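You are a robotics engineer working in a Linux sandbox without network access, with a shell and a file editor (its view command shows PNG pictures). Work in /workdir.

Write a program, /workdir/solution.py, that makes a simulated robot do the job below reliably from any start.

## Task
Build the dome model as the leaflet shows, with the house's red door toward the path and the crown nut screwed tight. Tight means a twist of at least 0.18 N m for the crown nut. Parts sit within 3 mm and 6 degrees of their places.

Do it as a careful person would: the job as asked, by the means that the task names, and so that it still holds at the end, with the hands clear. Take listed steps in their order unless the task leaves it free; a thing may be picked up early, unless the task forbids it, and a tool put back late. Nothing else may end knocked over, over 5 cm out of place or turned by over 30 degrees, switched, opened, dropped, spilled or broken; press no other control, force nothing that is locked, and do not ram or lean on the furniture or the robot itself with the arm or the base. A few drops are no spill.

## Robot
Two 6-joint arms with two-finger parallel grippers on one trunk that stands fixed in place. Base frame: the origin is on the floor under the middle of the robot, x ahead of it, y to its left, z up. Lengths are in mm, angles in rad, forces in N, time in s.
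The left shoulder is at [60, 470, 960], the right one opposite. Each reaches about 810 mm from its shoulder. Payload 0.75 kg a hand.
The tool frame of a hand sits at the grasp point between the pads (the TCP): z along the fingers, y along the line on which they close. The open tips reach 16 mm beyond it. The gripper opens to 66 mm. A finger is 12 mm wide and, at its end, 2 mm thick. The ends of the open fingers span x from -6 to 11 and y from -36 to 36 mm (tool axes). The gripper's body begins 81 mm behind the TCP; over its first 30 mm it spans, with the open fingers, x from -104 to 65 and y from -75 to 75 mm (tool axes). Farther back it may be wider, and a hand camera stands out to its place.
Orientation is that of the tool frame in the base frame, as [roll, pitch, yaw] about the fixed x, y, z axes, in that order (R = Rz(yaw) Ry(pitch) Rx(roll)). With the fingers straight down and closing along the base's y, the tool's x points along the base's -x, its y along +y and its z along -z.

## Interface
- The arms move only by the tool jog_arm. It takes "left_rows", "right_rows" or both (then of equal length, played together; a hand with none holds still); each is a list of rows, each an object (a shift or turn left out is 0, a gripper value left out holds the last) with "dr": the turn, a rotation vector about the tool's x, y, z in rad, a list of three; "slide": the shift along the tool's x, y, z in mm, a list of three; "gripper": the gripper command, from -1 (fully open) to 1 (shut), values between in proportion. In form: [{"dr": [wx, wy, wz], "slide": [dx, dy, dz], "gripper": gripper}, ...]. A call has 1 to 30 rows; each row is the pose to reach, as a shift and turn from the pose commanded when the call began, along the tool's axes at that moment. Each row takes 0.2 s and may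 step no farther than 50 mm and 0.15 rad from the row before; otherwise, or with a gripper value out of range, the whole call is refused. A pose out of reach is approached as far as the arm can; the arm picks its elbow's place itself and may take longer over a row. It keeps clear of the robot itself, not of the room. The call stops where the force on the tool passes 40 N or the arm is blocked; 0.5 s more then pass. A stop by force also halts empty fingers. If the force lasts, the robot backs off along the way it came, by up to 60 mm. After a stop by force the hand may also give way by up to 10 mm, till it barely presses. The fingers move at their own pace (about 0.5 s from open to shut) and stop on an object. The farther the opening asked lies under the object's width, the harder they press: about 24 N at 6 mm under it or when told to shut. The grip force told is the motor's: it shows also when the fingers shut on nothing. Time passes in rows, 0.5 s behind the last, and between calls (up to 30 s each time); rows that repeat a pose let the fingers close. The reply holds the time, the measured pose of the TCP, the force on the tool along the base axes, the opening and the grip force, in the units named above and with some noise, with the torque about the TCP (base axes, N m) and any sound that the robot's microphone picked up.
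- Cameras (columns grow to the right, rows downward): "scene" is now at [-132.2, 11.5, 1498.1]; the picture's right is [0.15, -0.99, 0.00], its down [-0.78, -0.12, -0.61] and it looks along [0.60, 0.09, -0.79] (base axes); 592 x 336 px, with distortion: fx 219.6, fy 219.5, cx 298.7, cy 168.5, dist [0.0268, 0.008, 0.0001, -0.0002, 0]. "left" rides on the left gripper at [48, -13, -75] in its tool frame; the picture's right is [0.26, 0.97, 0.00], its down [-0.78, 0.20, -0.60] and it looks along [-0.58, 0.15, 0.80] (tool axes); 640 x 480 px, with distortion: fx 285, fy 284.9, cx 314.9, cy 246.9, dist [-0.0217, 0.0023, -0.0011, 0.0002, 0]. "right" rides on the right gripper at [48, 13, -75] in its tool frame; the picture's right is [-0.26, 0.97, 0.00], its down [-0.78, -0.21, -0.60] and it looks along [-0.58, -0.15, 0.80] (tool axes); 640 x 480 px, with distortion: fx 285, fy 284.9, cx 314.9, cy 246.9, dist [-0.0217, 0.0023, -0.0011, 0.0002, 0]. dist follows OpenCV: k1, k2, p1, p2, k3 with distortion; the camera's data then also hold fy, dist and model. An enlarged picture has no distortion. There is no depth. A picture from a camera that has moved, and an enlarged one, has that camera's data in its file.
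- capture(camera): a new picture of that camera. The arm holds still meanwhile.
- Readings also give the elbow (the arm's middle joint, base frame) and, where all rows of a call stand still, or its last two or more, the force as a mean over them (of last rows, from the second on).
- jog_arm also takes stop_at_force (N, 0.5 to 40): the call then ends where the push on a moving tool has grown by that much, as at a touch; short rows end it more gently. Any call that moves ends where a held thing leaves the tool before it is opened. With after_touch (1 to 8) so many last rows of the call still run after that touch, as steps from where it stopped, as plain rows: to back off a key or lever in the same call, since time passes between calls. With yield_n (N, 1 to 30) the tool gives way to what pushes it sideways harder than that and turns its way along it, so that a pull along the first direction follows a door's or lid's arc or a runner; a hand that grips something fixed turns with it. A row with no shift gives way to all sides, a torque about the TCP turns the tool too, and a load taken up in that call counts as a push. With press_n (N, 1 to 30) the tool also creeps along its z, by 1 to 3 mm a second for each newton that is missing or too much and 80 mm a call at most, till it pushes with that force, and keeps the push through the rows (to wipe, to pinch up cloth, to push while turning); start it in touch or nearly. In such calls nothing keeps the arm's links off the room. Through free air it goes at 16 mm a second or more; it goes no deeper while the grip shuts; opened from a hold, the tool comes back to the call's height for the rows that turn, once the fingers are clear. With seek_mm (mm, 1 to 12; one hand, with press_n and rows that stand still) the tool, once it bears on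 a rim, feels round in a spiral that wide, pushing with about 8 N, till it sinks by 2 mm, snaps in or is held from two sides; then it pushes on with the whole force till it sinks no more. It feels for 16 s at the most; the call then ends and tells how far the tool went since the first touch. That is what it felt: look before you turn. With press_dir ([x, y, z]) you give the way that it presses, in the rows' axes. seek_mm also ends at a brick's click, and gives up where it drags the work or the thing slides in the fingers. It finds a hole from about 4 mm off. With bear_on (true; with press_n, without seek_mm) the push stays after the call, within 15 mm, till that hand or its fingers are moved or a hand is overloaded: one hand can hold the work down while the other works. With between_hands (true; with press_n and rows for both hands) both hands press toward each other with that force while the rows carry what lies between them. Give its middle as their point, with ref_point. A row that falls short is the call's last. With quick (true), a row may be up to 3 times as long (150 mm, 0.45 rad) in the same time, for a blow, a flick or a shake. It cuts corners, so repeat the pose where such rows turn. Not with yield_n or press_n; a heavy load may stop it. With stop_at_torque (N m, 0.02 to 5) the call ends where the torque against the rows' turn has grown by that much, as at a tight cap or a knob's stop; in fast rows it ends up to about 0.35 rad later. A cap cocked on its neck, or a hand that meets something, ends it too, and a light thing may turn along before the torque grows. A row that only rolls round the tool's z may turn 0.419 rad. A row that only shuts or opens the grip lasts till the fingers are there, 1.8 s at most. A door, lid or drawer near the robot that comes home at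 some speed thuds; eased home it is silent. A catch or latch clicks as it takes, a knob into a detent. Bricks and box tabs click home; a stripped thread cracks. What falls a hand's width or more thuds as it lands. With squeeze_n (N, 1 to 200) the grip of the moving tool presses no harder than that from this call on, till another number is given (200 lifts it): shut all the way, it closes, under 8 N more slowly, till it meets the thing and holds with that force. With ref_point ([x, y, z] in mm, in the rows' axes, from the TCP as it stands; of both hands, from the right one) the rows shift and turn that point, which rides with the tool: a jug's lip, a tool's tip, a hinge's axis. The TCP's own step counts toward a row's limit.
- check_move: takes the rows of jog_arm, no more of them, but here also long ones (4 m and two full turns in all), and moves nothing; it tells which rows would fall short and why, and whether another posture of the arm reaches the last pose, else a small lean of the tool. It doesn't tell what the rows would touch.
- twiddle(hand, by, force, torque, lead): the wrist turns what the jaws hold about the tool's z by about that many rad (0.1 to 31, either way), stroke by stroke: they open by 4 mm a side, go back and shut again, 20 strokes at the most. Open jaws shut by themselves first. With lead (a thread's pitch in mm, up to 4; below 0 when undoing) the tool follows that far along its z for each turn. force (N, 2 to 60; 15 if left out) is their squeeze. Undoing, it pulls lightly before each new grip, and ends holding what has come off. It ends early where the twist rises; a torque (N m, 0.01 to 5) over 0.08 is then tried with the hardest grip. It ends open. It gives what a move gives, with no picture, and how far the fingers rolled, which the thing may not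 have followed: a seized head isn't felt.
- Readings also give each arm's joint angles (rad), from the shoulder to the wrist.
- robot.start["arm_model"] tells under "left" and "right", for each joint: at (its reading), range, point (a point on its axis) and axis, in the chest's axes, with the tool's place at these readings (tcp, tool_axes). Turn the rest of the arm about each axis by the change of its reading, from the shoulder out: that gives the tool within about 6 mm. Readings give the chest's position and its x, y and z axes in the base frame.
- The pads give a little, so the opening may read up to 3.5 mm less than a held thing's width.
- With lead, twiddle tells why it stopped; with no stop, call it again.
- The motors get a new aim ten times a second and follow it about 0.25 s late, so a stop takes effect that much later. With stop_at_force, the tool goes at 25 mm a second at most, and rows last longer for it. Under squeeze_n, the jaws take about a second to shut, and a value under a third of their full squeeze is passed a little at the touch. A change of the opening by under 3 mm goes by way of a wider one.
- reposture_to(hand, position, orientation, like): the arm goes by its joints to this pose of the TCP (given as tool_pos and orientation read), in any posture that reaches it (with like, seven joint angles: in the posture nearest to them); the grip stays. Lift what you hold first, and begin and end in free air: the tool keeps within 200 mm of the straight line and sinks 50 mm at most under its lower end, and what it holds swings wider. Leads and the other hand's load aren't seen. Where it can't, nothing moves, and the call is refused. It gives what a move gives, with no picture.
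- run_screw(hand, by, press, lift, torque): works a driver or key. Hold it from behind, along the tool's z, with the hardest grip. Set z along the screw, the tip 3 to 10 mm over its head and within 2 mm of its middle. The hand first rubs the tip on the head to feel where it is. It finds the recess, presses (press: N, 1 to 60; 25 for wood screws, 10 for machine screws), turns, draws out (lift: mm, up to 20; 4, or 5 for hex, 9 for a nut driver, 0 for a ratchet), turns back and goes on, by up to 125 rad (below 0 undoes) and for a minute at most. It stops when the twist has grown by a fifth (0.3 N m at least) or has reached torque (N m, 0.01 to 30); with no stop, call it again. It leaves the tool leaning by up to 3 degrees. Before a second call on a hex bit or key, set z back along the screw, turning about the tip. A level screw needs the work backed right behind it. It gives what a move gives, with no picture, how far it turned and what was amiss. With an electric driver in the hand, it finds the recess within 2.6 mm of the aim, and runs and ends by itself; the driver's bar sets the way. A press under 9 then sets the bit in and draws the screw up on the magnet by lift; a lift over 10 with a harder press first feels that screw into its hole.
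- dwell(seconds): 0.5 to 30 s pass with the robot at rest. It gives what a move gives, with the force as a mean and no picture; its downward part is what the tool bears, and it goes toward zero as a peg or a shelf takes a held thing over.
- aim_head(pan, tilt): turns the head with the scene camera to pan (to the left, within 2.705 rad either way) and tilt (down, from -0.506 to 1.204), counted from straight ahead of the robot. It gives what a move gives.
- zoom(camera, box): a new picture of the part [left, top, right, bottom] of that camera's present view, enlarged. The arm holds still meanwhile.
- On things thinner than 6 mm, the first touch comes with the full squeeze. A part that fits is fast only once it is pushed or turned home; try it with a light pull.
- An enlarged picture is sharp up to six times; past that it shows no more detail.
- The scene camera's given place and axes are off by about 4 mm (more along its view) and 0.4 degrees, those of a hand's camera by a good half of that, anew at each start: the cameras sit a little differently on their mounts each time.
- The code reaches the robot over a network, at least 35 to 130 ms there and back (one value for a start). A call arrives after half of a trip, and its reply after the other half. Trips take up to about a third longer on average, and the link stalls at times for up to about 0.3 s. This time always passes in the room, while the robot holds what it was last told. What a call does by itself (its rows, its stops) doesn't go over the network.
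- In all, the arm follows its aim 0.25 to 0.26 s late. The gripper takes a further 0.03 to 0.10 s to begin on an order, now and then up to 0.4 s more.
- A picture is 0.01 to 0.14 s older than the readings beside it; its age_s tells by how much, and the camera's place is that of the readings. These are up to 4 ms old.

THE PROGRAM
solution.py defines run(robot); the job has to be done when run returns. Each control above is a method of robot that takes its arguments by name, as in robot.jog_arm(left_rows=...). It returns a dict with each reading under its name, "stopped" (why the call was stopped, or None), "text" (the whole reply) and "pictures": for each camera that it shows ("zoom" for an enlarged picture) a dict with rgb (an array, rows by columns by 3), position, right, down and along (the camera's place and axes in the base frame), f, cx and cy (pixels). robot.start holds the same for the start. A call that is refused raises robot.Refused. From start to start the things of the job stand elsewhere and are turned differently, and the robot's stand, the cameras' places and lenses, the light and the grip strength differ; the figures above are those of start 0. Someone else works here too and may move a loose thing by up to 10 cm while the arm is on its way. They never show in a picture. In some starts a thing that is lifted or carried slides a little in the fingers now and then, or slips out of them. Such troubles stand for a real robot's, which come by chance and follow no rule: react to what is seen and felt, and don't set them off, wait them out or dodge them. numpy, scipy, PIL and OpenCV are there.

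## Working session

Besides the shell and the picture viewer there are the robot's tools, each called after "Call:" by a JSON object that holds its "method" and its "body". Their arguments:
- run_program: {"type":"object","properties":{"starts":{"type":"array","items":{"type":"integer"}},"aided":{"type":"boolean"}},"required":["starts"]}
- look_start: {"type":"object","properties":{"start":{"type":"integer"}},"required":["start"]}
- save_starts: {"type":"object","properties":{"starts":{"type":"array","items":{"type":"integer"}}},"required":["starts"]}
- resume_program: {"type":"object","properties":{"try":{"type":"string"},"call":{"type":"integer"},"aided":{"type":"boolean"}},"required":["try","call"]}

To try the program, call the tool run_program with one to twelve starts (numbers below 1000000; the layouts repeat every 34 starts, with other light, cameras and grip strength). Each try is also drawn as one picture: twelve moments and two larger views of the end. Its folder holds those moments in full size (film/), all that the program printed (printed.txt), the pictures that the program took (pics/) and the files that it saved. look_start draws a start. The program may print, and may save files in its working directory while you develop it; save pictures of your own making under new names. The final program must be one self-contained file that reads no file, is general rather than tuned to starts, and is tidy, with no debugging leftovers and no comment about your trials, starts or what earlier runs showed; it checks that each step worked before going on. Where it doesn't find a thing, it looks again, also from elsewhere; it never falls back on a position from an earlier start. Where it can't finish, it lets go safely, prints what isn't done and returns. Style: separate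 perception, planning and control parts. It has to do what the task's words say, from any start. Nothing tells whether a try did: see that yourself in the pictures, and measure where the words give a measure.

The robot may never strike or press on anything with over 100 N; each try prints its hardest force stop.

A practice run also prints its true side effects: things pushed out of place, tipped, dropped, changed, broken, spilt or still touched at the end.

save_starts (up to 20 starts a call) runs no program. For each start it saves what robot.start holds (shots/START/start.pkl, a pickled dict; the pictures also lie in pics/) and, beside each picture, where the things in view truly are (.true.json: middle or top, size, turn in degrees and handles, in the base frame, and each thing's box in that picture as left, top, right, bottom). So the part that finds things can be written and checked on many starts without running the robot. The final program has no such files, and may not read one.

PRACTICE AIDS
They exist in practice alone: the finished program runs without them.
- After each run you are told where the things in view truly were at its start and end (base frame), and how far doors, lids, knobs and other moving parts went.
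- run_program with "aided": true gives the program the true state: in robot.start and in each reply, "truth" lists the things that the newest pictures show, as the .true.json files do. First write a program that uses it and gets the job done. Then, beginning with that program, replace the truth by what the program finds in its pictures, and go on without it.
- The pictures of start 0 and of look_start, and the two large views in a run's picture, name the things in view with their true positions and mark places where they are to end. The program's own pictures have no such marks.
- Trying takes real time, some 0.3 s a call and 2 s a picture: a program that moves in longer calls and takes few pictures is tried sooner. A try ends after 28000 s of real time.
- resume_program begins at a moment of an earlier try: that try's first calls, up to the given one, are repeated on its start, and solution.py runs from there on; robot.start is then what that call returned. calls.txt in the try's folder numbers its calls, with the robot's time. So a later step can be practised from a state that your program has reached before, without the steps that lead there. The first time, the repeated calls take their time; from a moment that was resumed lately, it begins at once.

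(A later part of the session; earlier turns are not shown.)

Call:
{"method": "run_program", "body": {"starts": [3,8,13]}}

```text
start 3: the program ran to its end; ended at 832 s after 494 calls; force stops 0; side effects: none; picture: runs/020_start3/film.png
truly, at the start (base frame, mm): plywood rib middle [645.0, 400.0, 818.0], turned -180.0 degrees; plywood rib middle [645.0, 363.0, 818.0], turned -180.0 degrees; plywood rib middle [645.0, 326.0, 818.0], turned -180.0 degrees; plywood rib middle [645.0, 289.0, 818.0], turned -180.0 degrees; plywood rib middle [645.0, 252.0, 818.0], turned -180.0 degrees; plywood rib middle [645.0, 215.0, 818.0], turned -180.0 degrees; model tree middle [545.0, 293.0, 770.0], turned 172.0 degrees; model tree middle [549.0, 194.0, 770.0], turned -164.0 degrees; dome mast middle [636.0, 521.0, 816.0], turned 146.0 degrees; model house middle [486.0, -495.0, 756.0], turned 4.0 degrees; house roof middle [414.0, -268.0, 753.0], turned 119.0 degrees; pink hoop middle [588.0, -303.0, 746.0], turned -90.0 degrees; crown nut middle [416.0, -402.0, 748.0], turned -17.0 degrees; round turf base middle [570.0, 0.0, 761.0], turned -90.0 degrees
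truly, at the end (base frame, mm): plywood rib middle [509.0, 35.0, 827.0], turned 150.0 degrees; plywood rib middle [510.0, -32.0, 827.0], turned -150.0 degrees; plywood rib middle [568.0, 69.0, 827.0], turned 90.0 degrees; plywood rib middle [568.0, -66.0, 827.0], turned -90.0 degrees; plywood rib middle [626.0, 35.0, 827.0], turned 30.0 degrees; plywood rib middle [627.0, -32.0, 827.0], turned -30.0 degrees; model tree middle [601.0, 58.0, 788.0], turned 112.0 degrees; model tree middle [601.0, -54.0, 788.0], turned 134.0 degrees; dome mast middle [568.0, 2.0, 834.0], turned 150.0 degrees; model house middle [506.0, 1.0, 774.0], turned -90.0 degrees; house roof middle [507.0, 2.0, 796.0], turned -90.0 degrees; pink hoop middle [567.0, 1.0, 850.0], turned -51.0 degrees; crown nut middle [416.0, -402.0, 748.0], turned -17.0 degrees; round turf base middle [568.0, 2.0, 761.0], turned -90.0 degrees; leaflet middle [908.0, -100.0, 873.0], turned -86.0 degrees
 cam [-0.3   0.27  0.39 -0.01 -0.01 -0.  ]
   home_in [ 0.27  1.02  1.36 -0.01  0.19 -0.17] 0.6760413002563679
   grip 6.1 7.3 31.2
   [466] look right: hoop:0.84/104 cam [-0.   -0.26 -0.08 -0.    0.01 -0.  ]
   in hand [ 3.67  1.33  0.86  0.55 -0.16 -1.1 ]
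step set in -0.10 0.3s
   [469] look right: base:0.77/212 hoop:0.70/123 cam [ 0.08 -0.17 -0.23  0.08  0.03 -0.01]
   [471] look left: base:0.56/299 rack:0.67/235 hoop:0.58/205 mast:0.46/78 rib:0.67/59 rib:0.67/47 rib:0.48/48 rib:0.63/43 roof:0.64/26 house:0.59/21 rib:0.43/17 tree:0.81/17 cam [ 0.21  0.24 -0.33  0.05 -0.02 -0.2 ]
   [473] look right: base:0.78/237 hoop:0.74/119 cam [ 0.13  0.39 -0.7   0.01  0.03  0.  ]
   [474] look left: hoop:0.68/257 base:0.64/125 cam [ 0.5  -0.09 -0.38  0.02 -0.04  0.04]
   hover [ 1.68  0.81 15.46  0.13  0.04 -0.17] stray 1.9 [1.2, 2.1, 1.9]
   hover [ 0.47  1.19 15.5   0.11 -0.08 -0.03] stray 1.3 [0.1, -0.3, 2.0]
   hover [-1.32 -1.21 17.63  0.04  0.02  0.  ] stray 1.8 [0.7, 0.0, 2.1]
   hover [ 0.59  0.19 15.9  -0.14 -0.02 -0.35] stray 0.6 [1.4, 1.2, 2.5]
   entered [ 0.12  0.86  6.23 -0.09 -0.03 -0.19] stray 0.9 [1.0, 1.2, 2.8]
   lowered [ 0.08  0.71  0.47  0.44 -0.32  0.45] stray 0.7 [2.8, 5.0, 7.5]
   [482] look right: base:0.76/259 hoop:0.80/111 cam [-0.2   0.23  0.11  0.02  0.05 -0.  ]
   [483] look left: hoop:0.76/255 base:0.63/200 cam [ 0.53  0.22 -0.17  0.01 -0.04  0.01]
   seen [-0.27  0.89  2.74  1.64  0.35  0.62] stray 0.9 [2.8, 5.0, 7.5]
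   lowered [-0.73 -0.21  1.24  0.58  0.21  0.28] stray 0.8 [-5.5, -5.5, 4.3]
   rocked [-0.94 -0.58 -1.22 -0.33 -0.14  0.46] stray 1.1 [-1.1, -0.8, 4.5]
   [486] look right: base:0.79/255 hoop:0.77/110 cam [-0.16  0.37 -0.11  0.04 -0.   -0.01]
   [487] look left: hoop:0.75/254 base:0.62/202 cam [ 0.6   0.22 -0.09  0.   -0.01  0.01]
   seen [-1.93 -0.39  2.91  1.72  0.38  0.99] stray 2.0 [-1.1, -0.8, 4.5]
   lowered [-0.46 -0.6   1.04  0.52  0.05  0.18] stray 0.8 [-6.0, -8.2, 4.0]
   [489] look right: base:0.80/258 hoop:0.78/116 cam [-0.19  0.18 -0.04 -0.01  0.01 -0.01]
   [490] look left: hoop:0.73/260 base:0.61/217 cam [ 0.51  0.12 -0.13  0.   -0.    0.01]
   seen [-0.43 -0.62 -0.06  0.01 -0.15  0.34] stray 0.8 [-6.0, -8.2, 4.0]
   [493] look right: base:0.79/252 hoop:0.75/144 cam [ 0.01  0.23 -0.42  0.    0.03  0.01]
   [494] look left: base:0.59/315 hoop:0.78/221 cam [ 0.29 -0.11 -0.16  0.    0.01 -0.01]
   placed [-0.7  -0.02  0.1  -0.11  0.01  0.03] (0.7084905469161112, 0.11070774806474319)
== checkpoint 494 hoop

start 8: the program ran to its end; ended at 605 s after 377 calls; force stops 0; side effects: none; picture: runs/020_start8/film.png
truly, at the start (base frame, mm): plywood rib middle [495.0, 500.0, 818.0], turned 180.0 degrees; plywood rib middle [495.0, 463.0, 818.0], turned 180.0 degrees; plywood rib middle [495.0, 426.0, 818.0], turned 180.0 degrees; plywood rib middle [495.0, 389.0, 818.0], turned 180.0 degrees; plywood rib middle [495.0, 352.0, 818.0], turned 180.0 degrees; plywood rib middle [495.0, 315.0, 818.0], turned 180.0 degrees; model tree middle [403.0, 308.0, 770.0], turned -65.0 degrees; model tree middle [311.0, 322.0, 779.0], turned -115.0 degrees; dome mast middle [353.0, 566.0, 816.0], turned 150.0 degrees; model house middle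 [359.0, -291.0, 756.0], turned 33.0 degrees; house roof middle [333.0, -127.0, 753.0], turned 17.0 degrees; pink hoop middle [555.0, -284.0, 746.0], turned 77.0 degrees; crown nut middle [525.0, -104.0, 748.0], turned 13.0 degrees; round turf base middle [420.0, 100.0, 761.0], turned -90.0 degrees; leaflet middle [744.0, 128.0, 873.0], turned -83.0 degrees
truly, at the end (base frame, mm): plywood rib middle [359.0, 132.0, 827.0], turned 151.0 degrees; plywood rib middle [360.0, 65.0, 827.0], turned -149.0 degrees; plywood rib middle [418.0, 167.0, 827.0], turned 91.0 degrees; plywood rib middle [419.0, 32.0, 827.0], turned -89.0 degrees; plywood rib middle [476.0, 133.0, 827.0], turned 31.0 degrees; plywood rib middle [476.0, 67.0, 827.0], turned -29.0 degrees; model tree middle [451.0, 44.0, 788.0], turned -132.0 degrees; model tree middle [450.0, 156.0, 788.0], turned -132.0 degrees; dome mast middle [418.0, 99.0, 834.0], turned -149.0 degrees; model house middle [356.0, 99.0, 774.0], turned -89.0 degrees; house roof middle [357.0, 99.0, 796.0], turned 91.0 degrees; pink hoop middle [417.0, 101.0, 850.0], turned -167.0 degrees; crown nut middle [525.0, -104.0, 748.0], turned 13.0 degrees; round turf base middle [418.0, 100.0, 761.0], turned -89.0 degrees; leaflet middle [744.0, 128.0, 873.0], turned -83.0 degrees
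29  7.46  0.06  0.3   0.07] stray 0.4 [0.8, -0.5, 2.5]
   lowered [-0.41  0.46 -0.24  0.26  0.37 -0.06] stray 0.6 [-1.1, 1.7, 9.1]
   [342] look left: base:0.67/306 rib:0.48/26 cam [-0.2   0.31 -0.26 -0.01 -0.04 -0.03]
   [343] look right: base:0.66/321 rib:0.62/132 cam [-0.21 -0.15  0.12  0.02  0.    0.02]
   seen [-0.64  0.18  0.14 -0.34  0.28  0.34] stray 0.7 [-1.1, 1.7, 9.1]
   [346] look left: base:0.70/301 rib:0.75/76 mast:0.47/51 cam [-0.23  0.49 -0.29 -0.03 -0.   -0.01]
   [347] look right: base:0.65/317 rib:0.70/149 mast:0.75/134 cam [-0.13 -0.16 -0.01  0.    0.01 -0.02]
   placed [-0.46  0.13  0.11 -0.28  0.22  0.11] (0.5174478223358391, 0.37536431987585017)
== checkpoint 347 rib150
===== hoop
step pick 0.79 right [54.18 93.83 11.  ] 7.3 1.2s
   [349] look right: hoop:0.83/231 base:0.69/15 cam [-0.77  0.1  -0.1   0.08 -0.24 -0.23]
   [352] look right: hoop:0.75/173 cam [-0.02 -0.44  0.55  0.01 -0.01  0.01]
   home_in [ 0.12  1.13  0.4  -0.14  0.1  -0.1 ] 0.764713582224806
   grip 6.0 7.3 31.9
   [356] look right: hoop:0.79/112 cam [-0.08  0.08  0.11 -0.01  0.01 -0.  ]
   in hand [-3.68  1.12 -0.69  0.2  -0.27 -1.13]
step set in -0.07 0.8s
   [360] look right: base:0.75/196 hoop:0.85/108 cam [ 0.05  0.4   0.76 -0.08  0.16 -0.03]
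   [363] look left: base:0.61/254 hoop:0.69/209 rib:0.62/68 mast:0.57/67 rib:0.75/59 rib:0.68/44 rib:0.70/34 tree:0.73/23 tree:0.65/21 roof:0.75/21 rib:0.68/17 rack:0.78/10 cam [ 0.49  0.58 -0.14 -0.04  0.1  -0.03]
   [365] look right: base:0.78/216 hoop:0.85/105 cam [ 0.08 -0.06  0.13  0.04 -0.   -0.01]
   [366] look left: hoop:0.76/257 base:0.79/131 cam [ 0.23 -0.15  0.16  0.03 -0.05 -0.03]
   hover [-0.74 -0.55 16.92 -0.15  0.03  0.09] stray 0.9 [1.7, 0.9, 1.2]
   hover [ 0.85 -0.25 16.26 -0.06 -0.02 -0.04] stray 0.9 [0.5, 1.1, 2.4]
   entered [ 1.16 -0.41  4.52  0.06 -0.03  0.09] stray 1.2 [-0.6, -1.2, 1.0]
   lowered [ 0.72 -1.28  0.75 -0.25  0.33  0.35] stray 1.5 [2.3, 5.3, 10.7]
   [372] look right: base:0.81/204 hoop:0.84/97 cam [ 0.07 -0.31 -0.15 -0.01  0.02  0.02]
   [373] look left: hoop:0.83/226 base:0.74/125 cam [ 0.07 -0.08  0.11 -0.   -0.01 -0.01]
   seen [ 0.5  -1.06  0.96 -0.38  0.48  0.39] stray 1.2 [2.3, 5.3, 10.7]
   [376] look right: base:0.76/226 hoop:0.83/153 cam [ 0.    0.27  0.05  0.01 -0.05 -0.05]
   [377] look left: base:0.68/312 hoop:0.72/225 cam [ 0.19 -0.01  0.03 -0.   -0.01 -0.  ]
   placed [-0.62  0.77  0.08  0.04 -0.11 -0.02] (0.9958678063899974, 0.11374248034468379)
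== checkpoint 377 hoop

start 13: the program ran to its end; ended at 694 s after 427 calls; force stops 0; side effects: none; picture: runs/020_start13/film.png
truly, at the start (base frame, mm): plywood rib middle [545.0, 400.0, 818.0], turned 180.0 degrees; plywood rib middle [545.0, 363.0, 818.0], turned 180.0 degrees; plywood rib middle [545.0, 326.0, 818.0], turned 180.0 degrees; plywood rib middle [545.0, 289.0, 818.0], turned 180.0 degrees; plywood rib middle [545.0, 252.0, 818.0], turned 180.0 degrees; plywood rib middle [545.0, 215.0, 818.0], turned 180.0 degrees; model tree middle [290.0, 287.0, 770.0], turned -145.0 degrees; model tree middle [419.0, 458.0, 770.0], turned 156.0 degrees; dome mast middle [340.0, 213.0, 816.0], turned 137.0 degrees; model house middle [289.0, -279.0, 756.0], turned 82.0 degrees; house roof middle [282.0, -126.0, 753.0], turned -92.0 degrees; pink hoop middle [482.0, -320.0, 746.0], turned 87.0 degrees; crown nut middle [347.0, -480.0, 748.0], turned 78.0 degrees; round turf base middle [470.0, 0.0, 761.0], turned -90.0 degrees
truly, at the end (base frame, mm): plywood rib middle [412.0, 34.0, 827.0], turned 150.0 degrees; plywood rib middle [411.0, -33.0, 827.0], turned -150.0 degrees; plywood rib middle [470.0, 68.0, 827.0], turned 90.0 degrees; plywood rib middle [470.0, -67.0, 827.0], turned -90.0 degrees; plywood rib middle [529.0, 34.0, 827.0], turned 30.0 degrees; plywood rib middle [528.0, -33.0, 827.0], turned -30.0 degrees; model tree middle [503.0, -56.0, 788.0], turned -94.0 degrees; model tree middle [503.0, 56.0, 788.0], turned 179.0 degrees; dome mast middle [470.0, 0.0, 834.0], turned 90.0 degrees; model house middle [408.0, 1.0, 774.0], turned -90.0 degrees; house roof middle [408.0, 0.0, 796.0], turned 90.0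 degrees; pink hoop middle [470.0, 0.0, 850.0], turned -118.0 degrees; crown nut middle [347.0, -480.0, 748.0], turned 78.0 degrees; round turf base middle [470.0, 0.0, 761.0], turned -90.0 degrees; leaflet middle [787.0, 8.0, 873.0], turned -90.0 degrees
7.91  0.21  0.11  0.22] stray 0.5 [-0.1, 0.1, 1.9]
   lowered [-0.85 -0.14  0.35 -0.07  0.34 -0.28] stray 0.9 [-0.9, 1.9, 7.1]
   [393] look left: base:0.68/318 rib:0.60/66 cam [ 0.19 -0.46 -0.13  0.07  0.    0.02]
   [394] look right: base:0.65/316 rib:0.52/111 cam [-0.22 -0.19 -0.39  0.01 -0.    0.03]
   seen [-0.14 -0.32  0.13 -0.31 -0.29 -0.02] stray 0.4 [-0.9, 1.9, 7.1]
   [397] look left: base:0.72/314 rib:0.70/75 mast:0.52/54 cam [ 0.11  0.4  -0.25 -0.02 -0.01 -0.04]
   [398] look right: base:0.66/307 rib:0.62/138 mast:0.73/132 cam [-0.18 -0.01 -0.56  0.    0.   -0.  ]
   placed [-0.41 -0.19  0.15 -0.08  0.09 -0.16] (0.3767488439640513, 0.20508319771481612)
== checkpoint 398 rib150
===== hoop
step pick 0.60 right [104.66 -28.04  11.  ] 7.3 1.4s
   [400] look right: hoop:0.83/160 base:0.82/112 cam [-0.84 -0.34  0.81 -0.08 -0.05 -0.14]
   [403] look right: hoop:0.70/173 cam [-0.67 -0.18  0.41  0.01 -0.02 -0.01]
   home_in [-0.35 -0.42 -0.49  0.06  0.03  0.08] 0.2829358143745043
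   grip 6.3 7.3 22.6
   [407] look right: hoop:0.74/110 cam [-0.72 -0.33  0.13  0.   -0.02 -0.01]
   in hand [ 0.36 -1.97 -0.57 -0.13 -0.15  0.19]
step set in -0.12 0.7s
   [411] look right: base:0.77/235 hoop:0.85/115 cam [ 0.96  0.1   0.46 -0.06 -0.01 -0.03]
   [413] look left: base:0.59/328 hoop:0.66/201 rack:0.78/121 mast:0.44/72 rib:0.74/68 rib:0.69/59 rib:0.63/54 rib:0.69/50 roof:0.76/22 house:0.42/20 nut:0.28/14 tree:0.66/13 cam [-0.47  0.15 -0.26 -0.03 -0.07 -0.06]
   [415] look right: base:0.77/236 hoop:0.85/120 cam [ 0.44 -0.12 -0.04 -0.02 -0.03 -0.02]
   [416] look left: hoop:0.76/258 base:0.83/131 cam [-0.39 -0.28 -0.35  0.04 -0.03  0.  ]
   hover [ 0.59  2.19 14.81  0.05  0.05 -0.33] stray 2.3 [1.3, 1.0, 1.8]
   hover [ 0.22  0.05 15.84 -0.07  0.09  0.02] stray 0.2 [1.4, 1.2, 2.7]
   entered [ 0.14 -0.05  6.76 -0.06  0.09  0.1 ] stray 0.2 [0.7, 1.3, 2.9]
   lowered [-0.53  0.38  0.57  0.09  0.33 -0.11] stray 0.7 [1.3, 0.9, 4.4]
   [422] look right: base:0.81/208 hoop:0.86/113 cam [ 0.49 -0.15 -0.09 -0.02  0.03 -0.01]
   [423] look left: hoop:0.78/258 base:0.76/190 cam [ 0.09 -0.19 -0.61  0.01 -0.04 -0.02]
   seen [ 0.11  0.24  0.66  0.13  0.35 -0.15] stray 0.3 [1.3, 0.9, 4.4]
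   [426] look right: base:0.75/226 hoop:0.79/137 cam [ 0.63 -0.02  0.03  0.01 -0.03 -0.02]
   [427] look left: base:0.66/305 hoop:0.82/209 cam [ 0.11  0.18 -0.42 -0.01 -0.01  0.01]
   placed [ 0.11 -0.1   0.07 -0.08 -0.09 -0.01] (0.1467589711446531, 0.11867570930489142)
== checkpoint 427 hoop
```

```bash
cd /workdir; ls; wc -l src/* dev/* ex/* 2>/dev/null; cat dev/mk.sh
```

```text
__pycache__
dev
ex
pics
runs
shots
solution.py
src
start0
   126 src/a_math.py
   127 src/b_mesh.py
   154 src/c_shapes.py
    76 src/d_arm.py
   232 src/e_view.py
   366 src/f_belief.py
   205 src/h_space.py
   317 src/i_grasps.py
    45 src/i_views.py
   181 src/j_motion.py
   361 src/k_skills.py
   170 dev/base_fit.pkl
    38 dev/bench.py
    13 dev/c2.py
    18 dev/chk_body.py
    21 dev/close.py
    12 dev/cstat.py
    16 dev/cstat2.py
     4 dev/ed.py
    39 dev/errmodel.py
   102 dev/ex_base.py
    17 dev/fine.py
    22 dev/fine2.py
    23 dev/fit_base.py
    16 dev/fit_base2.py
    28 dev/fit_finger.py
    49 dev/fit_finger2.py
    46 dev/fit_parts.py
    45 dev/fit_parts2.py
    17 dev/fit_strip.py
    23 dev/fitplay.py
    60 dev/harness.py
    22 dev/jlog.py
    18 dev/kin0.py
    68 dev/lib.py
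    52 dev/lib2.py
     8 dev/mk.sh
    13 dev/mont.py
     8 dev/mount.py
    13 dev/mount2.py
    15 dev/mount3.py
    16 dev/quant.py
    27 dev/r_tmp.py
    17 dev/refit.py
    47 dev/refit_all.py
    13 dev/refit_rib.py
    27 dev/replay7.py
    42 dev/world.py
    16 ex/common.py
    25 ex/dither.py
    43 ex/e1.py
    15 ex/e2.py
    40 ex/e3.py
    25 ex/e4.py
  3539 total
#!/bin/bash
# usage: mk.sh experiment.py  -> solution.py = src + experiment
cd /workdir; python3 - "$@" <<'P'
import sys,glob
parts=[open(f).read().rstrip('\n')+'\n' for f in sorted(glob.glob('src/*.py'))+sys.argv[1:]]
open('solution.py','w').write('\n\n'.join(parts))
P
python3 -m py_compile solution.py && wc -l solution.py
```

```bash
cd /workdir; cat src/a_math.py src/b_mesh.py src/c_shapes.py
```

```text
"""Builds the dome model: house, roof, trees, mast, ribs, hoop and crown nut.

The file has four parts: geometry (frames, shapes, the arm), perception (fitting
the shapes to pictures), planning (grasps and paths) and control (moves and the job).
Lengths are in mm, angles in rad, poses are 4 x 4 matrices in the robot's base frame.
"""
import functools
import itertools
import re

import cv2
import numpy as np
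from scipy.spatial import ConvexHull, cKDTree
from scipy.spatial.transform import Rotation

cv2.setNumThreads(1)

# =============================================================================
# Geometry: frames
# =============================================================================

DEG = np.pi / 180
UP = np.array([0.0, 0.0, 1.0])


def norm(v):
    return float(np.linalg.norm(v))


def unit(v):
    v = np.asarray(v, float)
    return v / (np.linalg.norm(v, axis=-1, keepdims=True) + 1e-12)


def wrap(angle, period=2 * np.pi):
    return (angle + period / 2) % period - period / 2


def skew(v):
    return np.array([[0.0, -v[2], v[1]], [v[2], 0.0, -v[0]], [-v[1], v[0], 0.0]])


def rot(w):
    """Rotation matrix of a rotation vector."""
    angle = norm(w)
    if angle < 1e-12:
        return np.eye(3)
    k = skew(np.asarray(w, float) / angle)
    return np.eye(3) + np.sin(angle) * k + (1 - np.cos(angle)) * (k @ k)


def rotvec(R):
    """Rotation vector of a rotation matrix."""
    w = 0.5 * np.array([R[2, 1] - R[1, 2], R[0, 2] - R[2, 0], R[1, 0] - R[0, 1]])
    sine, cosine = norm(w), 0.5 * (R[0, 0] + R[1, 1] + R[2, 2] - 1)
    if cosine < -0.99:
        return Rotation.from_matrix(R[:3, :3]).as_rotvec()
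    return w if sine < 1e-9 else w * np.arctan2(sine, cosine) / sine


def rot_y(a):
    c, s = np.cos(a), np.sin(a)
    return np.array([[c, 0.0, s], [0.0, 1.0, 0.0], [-s, 0.0, c]])


def rot_z(a):
    c, s = np.cos(a), np.sin(a)
    return np.array([[c, -s, 0.0], [s, c, 0.0], [0.0, 0.0, 1.0]])


def pose(p=(0, 0, 0), R=None):
    T = np.eye(4)
    T[:3, 3] = p
    if R is not None:
        T[:3, :3] = R
    return T


def inv(T):
    return pose(-T[:3, :3].T @ T[:3, 3], T[:3, :3].T)


def apply(T, points):
    return np.asarray(points, float) @ T[:3, :3].T + T[:3, 3]


def from_twist(d):
    """Pose of a shift d[:3] and a turn d[3:]."""
    return pose(d[:3], rot(d[3:]))


def to_twist(T):
    return np.concatenate([T[:3, 3], rotvec(T)])


def adjoint(T):
    """Takes a twist in the frame T to the same twist in the frame that T is given in."""
    A = np.zeros((6, 6))
    A[:3, :3] = A[3:, 3:] = T[:3, :3]
    A[:3, 3:] = skew(T[:3, 3]) @ T[:3, :3]
    return A


def shifted(T, shift):
    """The pose T, moved along the base axes."""
    return pose(T[:3, 3] + shift, T[:3, :3])


def yaw_of(T):
    return np.arctan2(T[1, 0] - T[0, 1], T[0, 0] + T[1, 1])


def lean_of(T):
    """Angle between the z axis of T and the vertical."""
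    return np.arccos(np.clip(T[2, 2], -1, 1))


def heading(angle):
    return np.array([np.cos(angle), np.sin(angle), 0.0])


def turn_between(a, b):
    """The shortest rotation that takes direction a to direction b."""
    axis = np.cross(a, b)
    return rot(unit(axis) * np.arctan2(norm(axis), np.dot(a, b)))


# =============================================================================
# Geometry: shapes
# =============================================================================

# The look of each material: its brightness where it faces up, and its hue (red against blue, green against both).
LOOKS = {
    "table": (150, 0, 0), "turf": (82, 0.26, 0.43), "wood": (160, 0.54, 0.11), "orange": (130, 1.1, 0.05),
    "bark": (60, 0.42, 0.02), "steel": (135, 0, 0), "sand": (185, 0.38, 0.1), "leaf": (90, -0.05, 0.87),
    "yellow": (150, 1.04, 0.55), "red": (95, 0.9, -0.52), "glass": (55, 0.17, 0.14), "tile": (85, 0.65, -0.08),
    "pink": (140, 0.4, -0.73), "brass": (135, 0.95, 0.37), "plate": (60, -0.04, -0.01), "hole": (22, 0.2, 0.05),
    "robot": (36, 0.03, 0), "finger": (36, 0.04, 0),
}
MATERIALS = list(LOOKS)
BRIGHTNESS, HUES = np.array(list(LOOKS.values()))[:, 0], np.array(list(LOOKS.values()))[:, 1:]


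class Mesh:
    """Convex flat faces, counter-clockwise from outside, each of one material."""

    def __init__(self):
        self.points, self.faces, self.materials = [], [], []

    def loft(self, rings, material, bottom=False, top=False):
        """Joins rings of points by quads; material is a name, or one name for each band."""
        start, n = len(self.points), len(rings[0])
        names = [material] * (len(rings) - 1) if isinstance(material, str) else material
        for ring in rings:
            self.points.extend(np.asarray(ring, float))
        for i, name in enumerate(names):
            a, b = start + i * n, start + (i + 1) * n
            for j in range(n):
                k = (j + 1) % n
                self.add_face([a + j, a + k, b + k, b + j], name)
        if bottom:
            self.add_face(range(start + n - 1, start - 1, -1), names[0])
        if top:
            last = start + (len(rings) - 1) * n
            self.add_face(range(last, last + n), top if isinstance(top, str) else names[-1])
        return self

    def box(self, low, high, material):
        size, at = np.subtract(high, low), np.add(high, low) / 2
        return self.loft([rectangle(size[0], size[1], z, at) for z in (low[2], high[2])], material, True, True)

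    def lathe(self, profile, material, n=24, at=(0, 0), bottom=False, top=False):
        """Turns a list of (radius, height) about the vertical."""
        return self.loft([circle(r, z, n, at) for r, z in profile], material, bottom, top)

    def socket(self, outline, wall, floor, top, material, T=np.eye(4), chamfer=1.5):
        """A wall round a hole with a chamfer; outline(margin, height) gives the hole grown by a margin."""
        rings = outline(wall, floor), outline(wall, top), outline(chamfer, top), outline(0, top - chamfer), outline(0, floor)
        return self.loft([apply(T, ring) for ring in rings], material)

    def patch(self, corners, material):
        start = len(self.points)
        self.points.extend(np.asarray(corners, float))
        self.add_face(range(start, start + len(corners)), material)
        return self

    def add_face(self, corners, material):
        self.faces.append(np.array(list(corners)))
        self.materials.append(MATERIALS.index(material))

    def done(self):
        """Works out the normals and the edges."""
        self.points, self.materials = np.array(self.points), np.array(self.materials)
        self.normals = unit([np.cross(self.points[f], self.points[np.roll(f, -1)]).sum(0) for f in self.faces])
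        self.centres = np.array([self.points[f].mean(0) for f in self.faces])
        owners = {}
        for i, face in enumerate(self.faces):
            for a, b in zip(face, np.roll(face, -1)):
                owners.setdefault((min(a, b), max(a, b)), []).append(i)
        self.edges = np.array(list(owners))
        self.edge_faces = np.array([(f[0], f[-1]) for f in owners.values()])
        f, g = self.edge_faces.T
        self.sharp = ((f == g) | (self.materials[f] != self.materials[g])
                      | ((self.normals[f] * self.normals[g]).sum(1) < np.cos(32 * DEG)))
        return self


def surface_points(mesh, spacing):
    """Points all over the faces of a mesh, about so far apart."""
    points = [mesh.points]
    for a, b in mesh.points[mesh.edges[mesh.sharp]]:
        points.append(np.linspace(a, b, int(norm(b - a) / spacing * 1.5) + 2))
    for face in mesh.faces:
        corners = mesh.points[face]
        for b, c in zip(corners[1:], corners[2:]):
            n = int(max(norm(b - corners[0]), norm(c - corners[0]), norm(c - b)) / spacing) + 1
            i, j = np.triu_indices(n + 1)
            points.append(corners[0] + np.outer(i / n, b - corners[0]) + np.outer(1 - j / n, c - corners[0]))
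    return thinned(np.concatenate(points), spacing)


def thinned(points, spacing):
    """The first of the points in each cell of a grid."""
    cells = np.floor(points / spacing + 0.37) @ (1.0, 1e4, 1e8)
    return points[np.unique(cells, return_index=True)[1]]


def circle(radius, z, n=24, at=(0, 0), phase=0.0):
    a = phase + np.arange(n) * 2 * np.pi / n
    return np.c_[at[0] + radius * np.cos(a), at[1] + radius * np.sin(a), np.full(n, z)]


def hexagon(across_flats, z, at=(0, 0)):
    """A hexagon with corners on the x axis."""
    return circle(across_flats / np.sqrt(3), z, 6, at)


def rectangle(length, width, z, at=(0, 0)):
    x, y = length / 2, width / 2
    return np.array([[x, -y, z], [x, y, z], [-x, y, z], [-x, -y, z]]) + [at[0], at[1], 0]



def round_hole(radius):
    return lambda margin, z: circle(radius + margin, z, 20)


def hex_hole(across_flats):
    return lambda margin, z: hexagon(across_flats + 2 * margin, z)


def square_hole(length, width):
    return lambda margin, z: rectangle(length + 2 * margin, width + 2 * margin, z)
# The model's measures. Heights of the base count from the table, those of a part from its underside.
TURF, BASE_RADIUS, PLATE = 18.0, 145.0, 9.0
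FRAME_AT, TREE_AT = (-62.0, 0.0), ((33.0, 56.0), (33.0, -56.0))
RIB_RADIUS, RIB_INNER, RIB_OUTER, RIB_CENTRE = 118.0, 111.0, 125.0, 15.4
RIB_TURNS = np.arange(30, 360, 60) * DEG
RACK_PITCH = 37.0
RACK_PLATES = (((-24.8, -117), (112.2, 150.7)), ((-138.7, -107.5), (-89.9, 111.1)))


def base_mesh():
    """The round base; its path points along -x."""
    mesh = Mesh().lathe([(BASE_RADIUS, 0), (BASE_RADIUS, TURF), (140, TURF)], "wood", 72, top="turf")
    mesh.socket(hex_hole(16.8), 4, TURF, 42, "orange")
    for turn in RIB_TURNS:
        mesh.socket(square_hole(14.8, 6.8), 4, TURF, 32, "orange", pose(RIB_RADIUS * heading(turn), rot_z(turn)))
    for at in TREE_AT:
        mesh.socket(round_hole(4.4), 3.6, TURF, 30.5, "bark", pose((*at, 0)))
    mesh.socket(square_hole(34.8, 46.8), 3, TURF, 23.5, "steel", pose((*FRAME_AT, 0)))
    z = TURF + 0.3
    return mesh.patch([[-82.5, 7.6, z], [-139, 14, z], [-139, -14, z], [-82.5, -7.6, z]], "sand").done()


def rack_mesh():
    """The rack, with the holder strip before it. The ribs stand along its y axis, their tops toward +x."""
    mesh = Mesh()
    for low, high in RACK_PLATES:
        mesh.box((*low, 0), (*high, PLATE), "plate")
    mesh.box((91.3, -107.2, 119.5), (103.3, 107.2, 129.6), "wood")
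    for y in (-102.5, 102.5):
        mesh.box((91.3, y - 4.3, PLATE), (103.3, y + 4.3, 119.5), "wood")
    for k in range(6):
        mesh.socket(square_hole(15.5, 7.5), 4, PLATE, 20.5, "steel", pose((0, (k - 2.5) * RACK_PITCH, 0)))
    for y in (82.1, 22.1):
        mesh.socket(round_hole(4.8), 4, PLATE, 20.5, "steel", pose((-114.3, y, 0)))
    return mesh.socket(hex_hole(18), 4, PLATE, 25, "steel", pose((-114.3, -55.2, 0))).done()


def house_mesh():
    """The house; its door is on the side that faces -y."""
    outline = square_hole(38.8, 26.8)
    rings = [outline(3.6, 0), outline(3.6, 32), outline(1.5, 32), outline(0, 30.5), outline(0, 25)]
    mesh = Mesh().loft(rings, "yellow", True, True)
    for x0, x1, z0, z1, material in ((-5.5, 5.5, 7, 25.5, "red"), (10.3, 18.4, 16.2, 24.3, "glass"),
                                     (-18.4, -10.3, 16.2, 24.3, "glass")):
        mesh.patch([[x0, -17.3, z0], [x1, -17.3, z0], [x1, -17.3, z1], [x0, -17.3, z1]], material)
    return mesh.done()


def roof_mesh():
    def gable(x):
        return [[x, -20, 6.5], [x, 20, 6.5], [x, 20, 11], [x, 1, 26], [x, -1, 26], [x, -20, 11]]
    mesh = Mesh().loft([gable(-25), gable(25)], "tile", True, True)
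    return mesh.loft([rectangle(38, 26, 0), rectangle(38, 26, 6.5)], "tile", True).done()


def tree_mesh():
    profile = [(4, 0), (4, 25.6), (5.6, 25.6), (13.1, 32.6), (13.1, 46.8), (9.2, 55.7), (3.3, 61)]
    return Mesh().lathe(profile, ["bark"] + ["leaf"] * 5, 20, bottom=True, top=True).done()


def mast_mesh():
    """The mast; the wedges between the slots of its hub stand over the corners of its foot."""
    def wedge(gap, z):
        half = 30 * DEG - np.arcsin(gap / 27)
        return np.array([[2 * gap, 0, z]] + [27 * heading(a) + z * UP for a in np.linspace(-half, half, 4)])
    mesh = Mesh().loft([hexagon(16, 0), hexagon(16, 28.5)], "orange", True, True)
    mesh.lathe([(7, 28.5), (7, 118)], "wood", 20)
    mesh.lathe([(27, 118), (27, 122.5)], "orange", 36, bottom=True, top=True)
    mesh.lathe([(9.5, 122.5), (9.5, 136.4)], "orange", 20, top=True)
    mesh.lathe([(3, 136.4), (3, 149.5), (2, 151)], "steel", 12, top=True)
    for k in range(6):
        T = pose(R=rot_z(k * 60 * DEG))
        mesh.loft([apply(T, wedge(*at)) for at in ((3.4, 122.5), (3.4, 132.3), (5.05, 136.4))], "orange", top=True)
    return mesh.done()


def rib_point(radius, angle):
    """A point in the plane of a rib, whose origin is under its foot and whose x points away from the mast."""
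    return np.array([radius * np.cos(angle) - RIB_RADIUS, 0.0, RIB_CENTRE + radius * np.sin(angle)])


def rib_mesh():
    knob, ledge = 24.3 * DEG, 34.2 * DEG
    cuts = [(np.array([-x, 0, z]), np.array([x, 0, z])) for x, z in ((5.5, 0), (7, 1.5))]
    cuts += [(rib_point(RIB_INNER, a), rib_point(RIB_OUTER, a)) for a in np.linspace(0, knob, 6)]
    cuts.append((rib_point(RIB_INNER, (knob + ledge) / 2), np.array([-3.0, 0, rib_point(RIB_OUTER, ledge)[2]])))
    cuts += [(rib_point(RIB_INNER, a), np.minimum(rib_point(RIB_OUTER, b), 138))
             for a, b in np.linspace((ledge, ledge), np.arccos([10.8 / RIB_INNER, 10.8 / RIB_OUTER]), 11)]
    half = np.array([0, 3.0, 0])
    return Mesh().loft([[o - half, o + half, i + half, i - half] for i, o in cuts], "wood", True, True).done()


def hoop_mesh():
    return Mesh().lathe([(104.7, 0), (112, 0), (112, 12), (104.7, 12), (104.7, 0)], "pink", 72).done()


def nut_mesh():
    profile = [(3.3, 0), (19, 0), (19, 4), (12.9, 4), (12.9, 16), (3.3, 16), (3.3, 0)]
    return Mesh().lathe(profile, ["brass"] * 5 + ["hole"], 30).done()


class Shape:
    """A kind of thing. It looks the same after 1 / symmetry of a turn about z (0: after any turn)."""

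    def __init__(self, name, mesh, material, symmetry):
        self.name, self.mesh, self.material, self.symmetry = name, mesh, material, symmetry
        self.cloud = surface_points(mesh, 4.0)
        self.centre = (mesh.points.min(0) + mesh.points.max(0)) / 2
        self.radius = float(np.linalg.norm(mesh.points - self.centre, axis=1).max())


BASE = Shape("base", base_mesh(), "turf", 1)
RACK = Shape("rack", rack_mesh(), "plate", 1)
HOUSE = Shape("house", house_mesh(), "yellow", 1)
ROOF = Shape("roof", roof_mesh(), "tile", 2)
TREE = Shape("tree", tree_mesh(), "leaf", 0)
MAST = Shape("mast", mast_mesh(), "orange", 6)
RIB = Shape("rib", rib_mesh(), "wood", 1)
HOOP = Shape("hoop", hoop_mesh(), "pink", 0)
NUT = Shape("nut", nut_mesh(), "brass", 0)


def finger_mesh(sign):
    """One finger in the tool's frame, with its inner tip at y = 0."""
    cuts = ((-78, -15, 22, 8, 26), (-60, -15, 22, 8, 26), (-59, -27, 27, 8, 25.7), (-50, -26.4, 29, 7.2, 25.7),
            (-39, -22.3, 22, 6, 25.7), (-33.8, -20.3, 18.4, 5.5, 23.4), (15.6, -1.85, 8.75, 0.23, 1.08))
    rings = [np.array([[x1, y0, z], [x1, y1, z], [x0, y1, z], [x0, y0, z]], float) for z, x0, x1, y0, y1 in cuts]
    rings = [ring[::sign] * (1, sign, 1) for ring in rings]
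    return Mesh().loft(rings, ["robot"] * 5 + ["finger"], True, True).done()


FINGERS = {sign: finger_mesh(sign) for sign in (1, -1)}
PAD = np.array([3.0, 0.0, 9.0])

# Boxes round the rest of a hand, in the tool's frame: rails, bracket, rear camera, wrist.
HAND_BOXES = (((-24, -75, -112), (22, 75, -77)), ((-66, -22, -135), (28, 22, -88)),
              ((-107, -25, -140), (-60, 25, -88)), ((-30, -32, -215), (30, 32, -108)))


def camera_box(side):
    y = -13 if side == "left" else 13
    return (20, y - 13, -92), (63, y + 13, -61)


def boxes_mesh(boxes):
    mesh = Mesh()
    for low, high in boxes:
        mesh.box(low, high, "robot")
    return mesh.done()


HAND_MESH = boxes_mesh(HAND_BOXES)
CAMERA_MESH = {side: boxes_mesh([camera_box(side)]) for side in ("left", "right")}
LINK_MESH = boxes_mesh([((-28, -34, -20), (28, 34, 320))])
```

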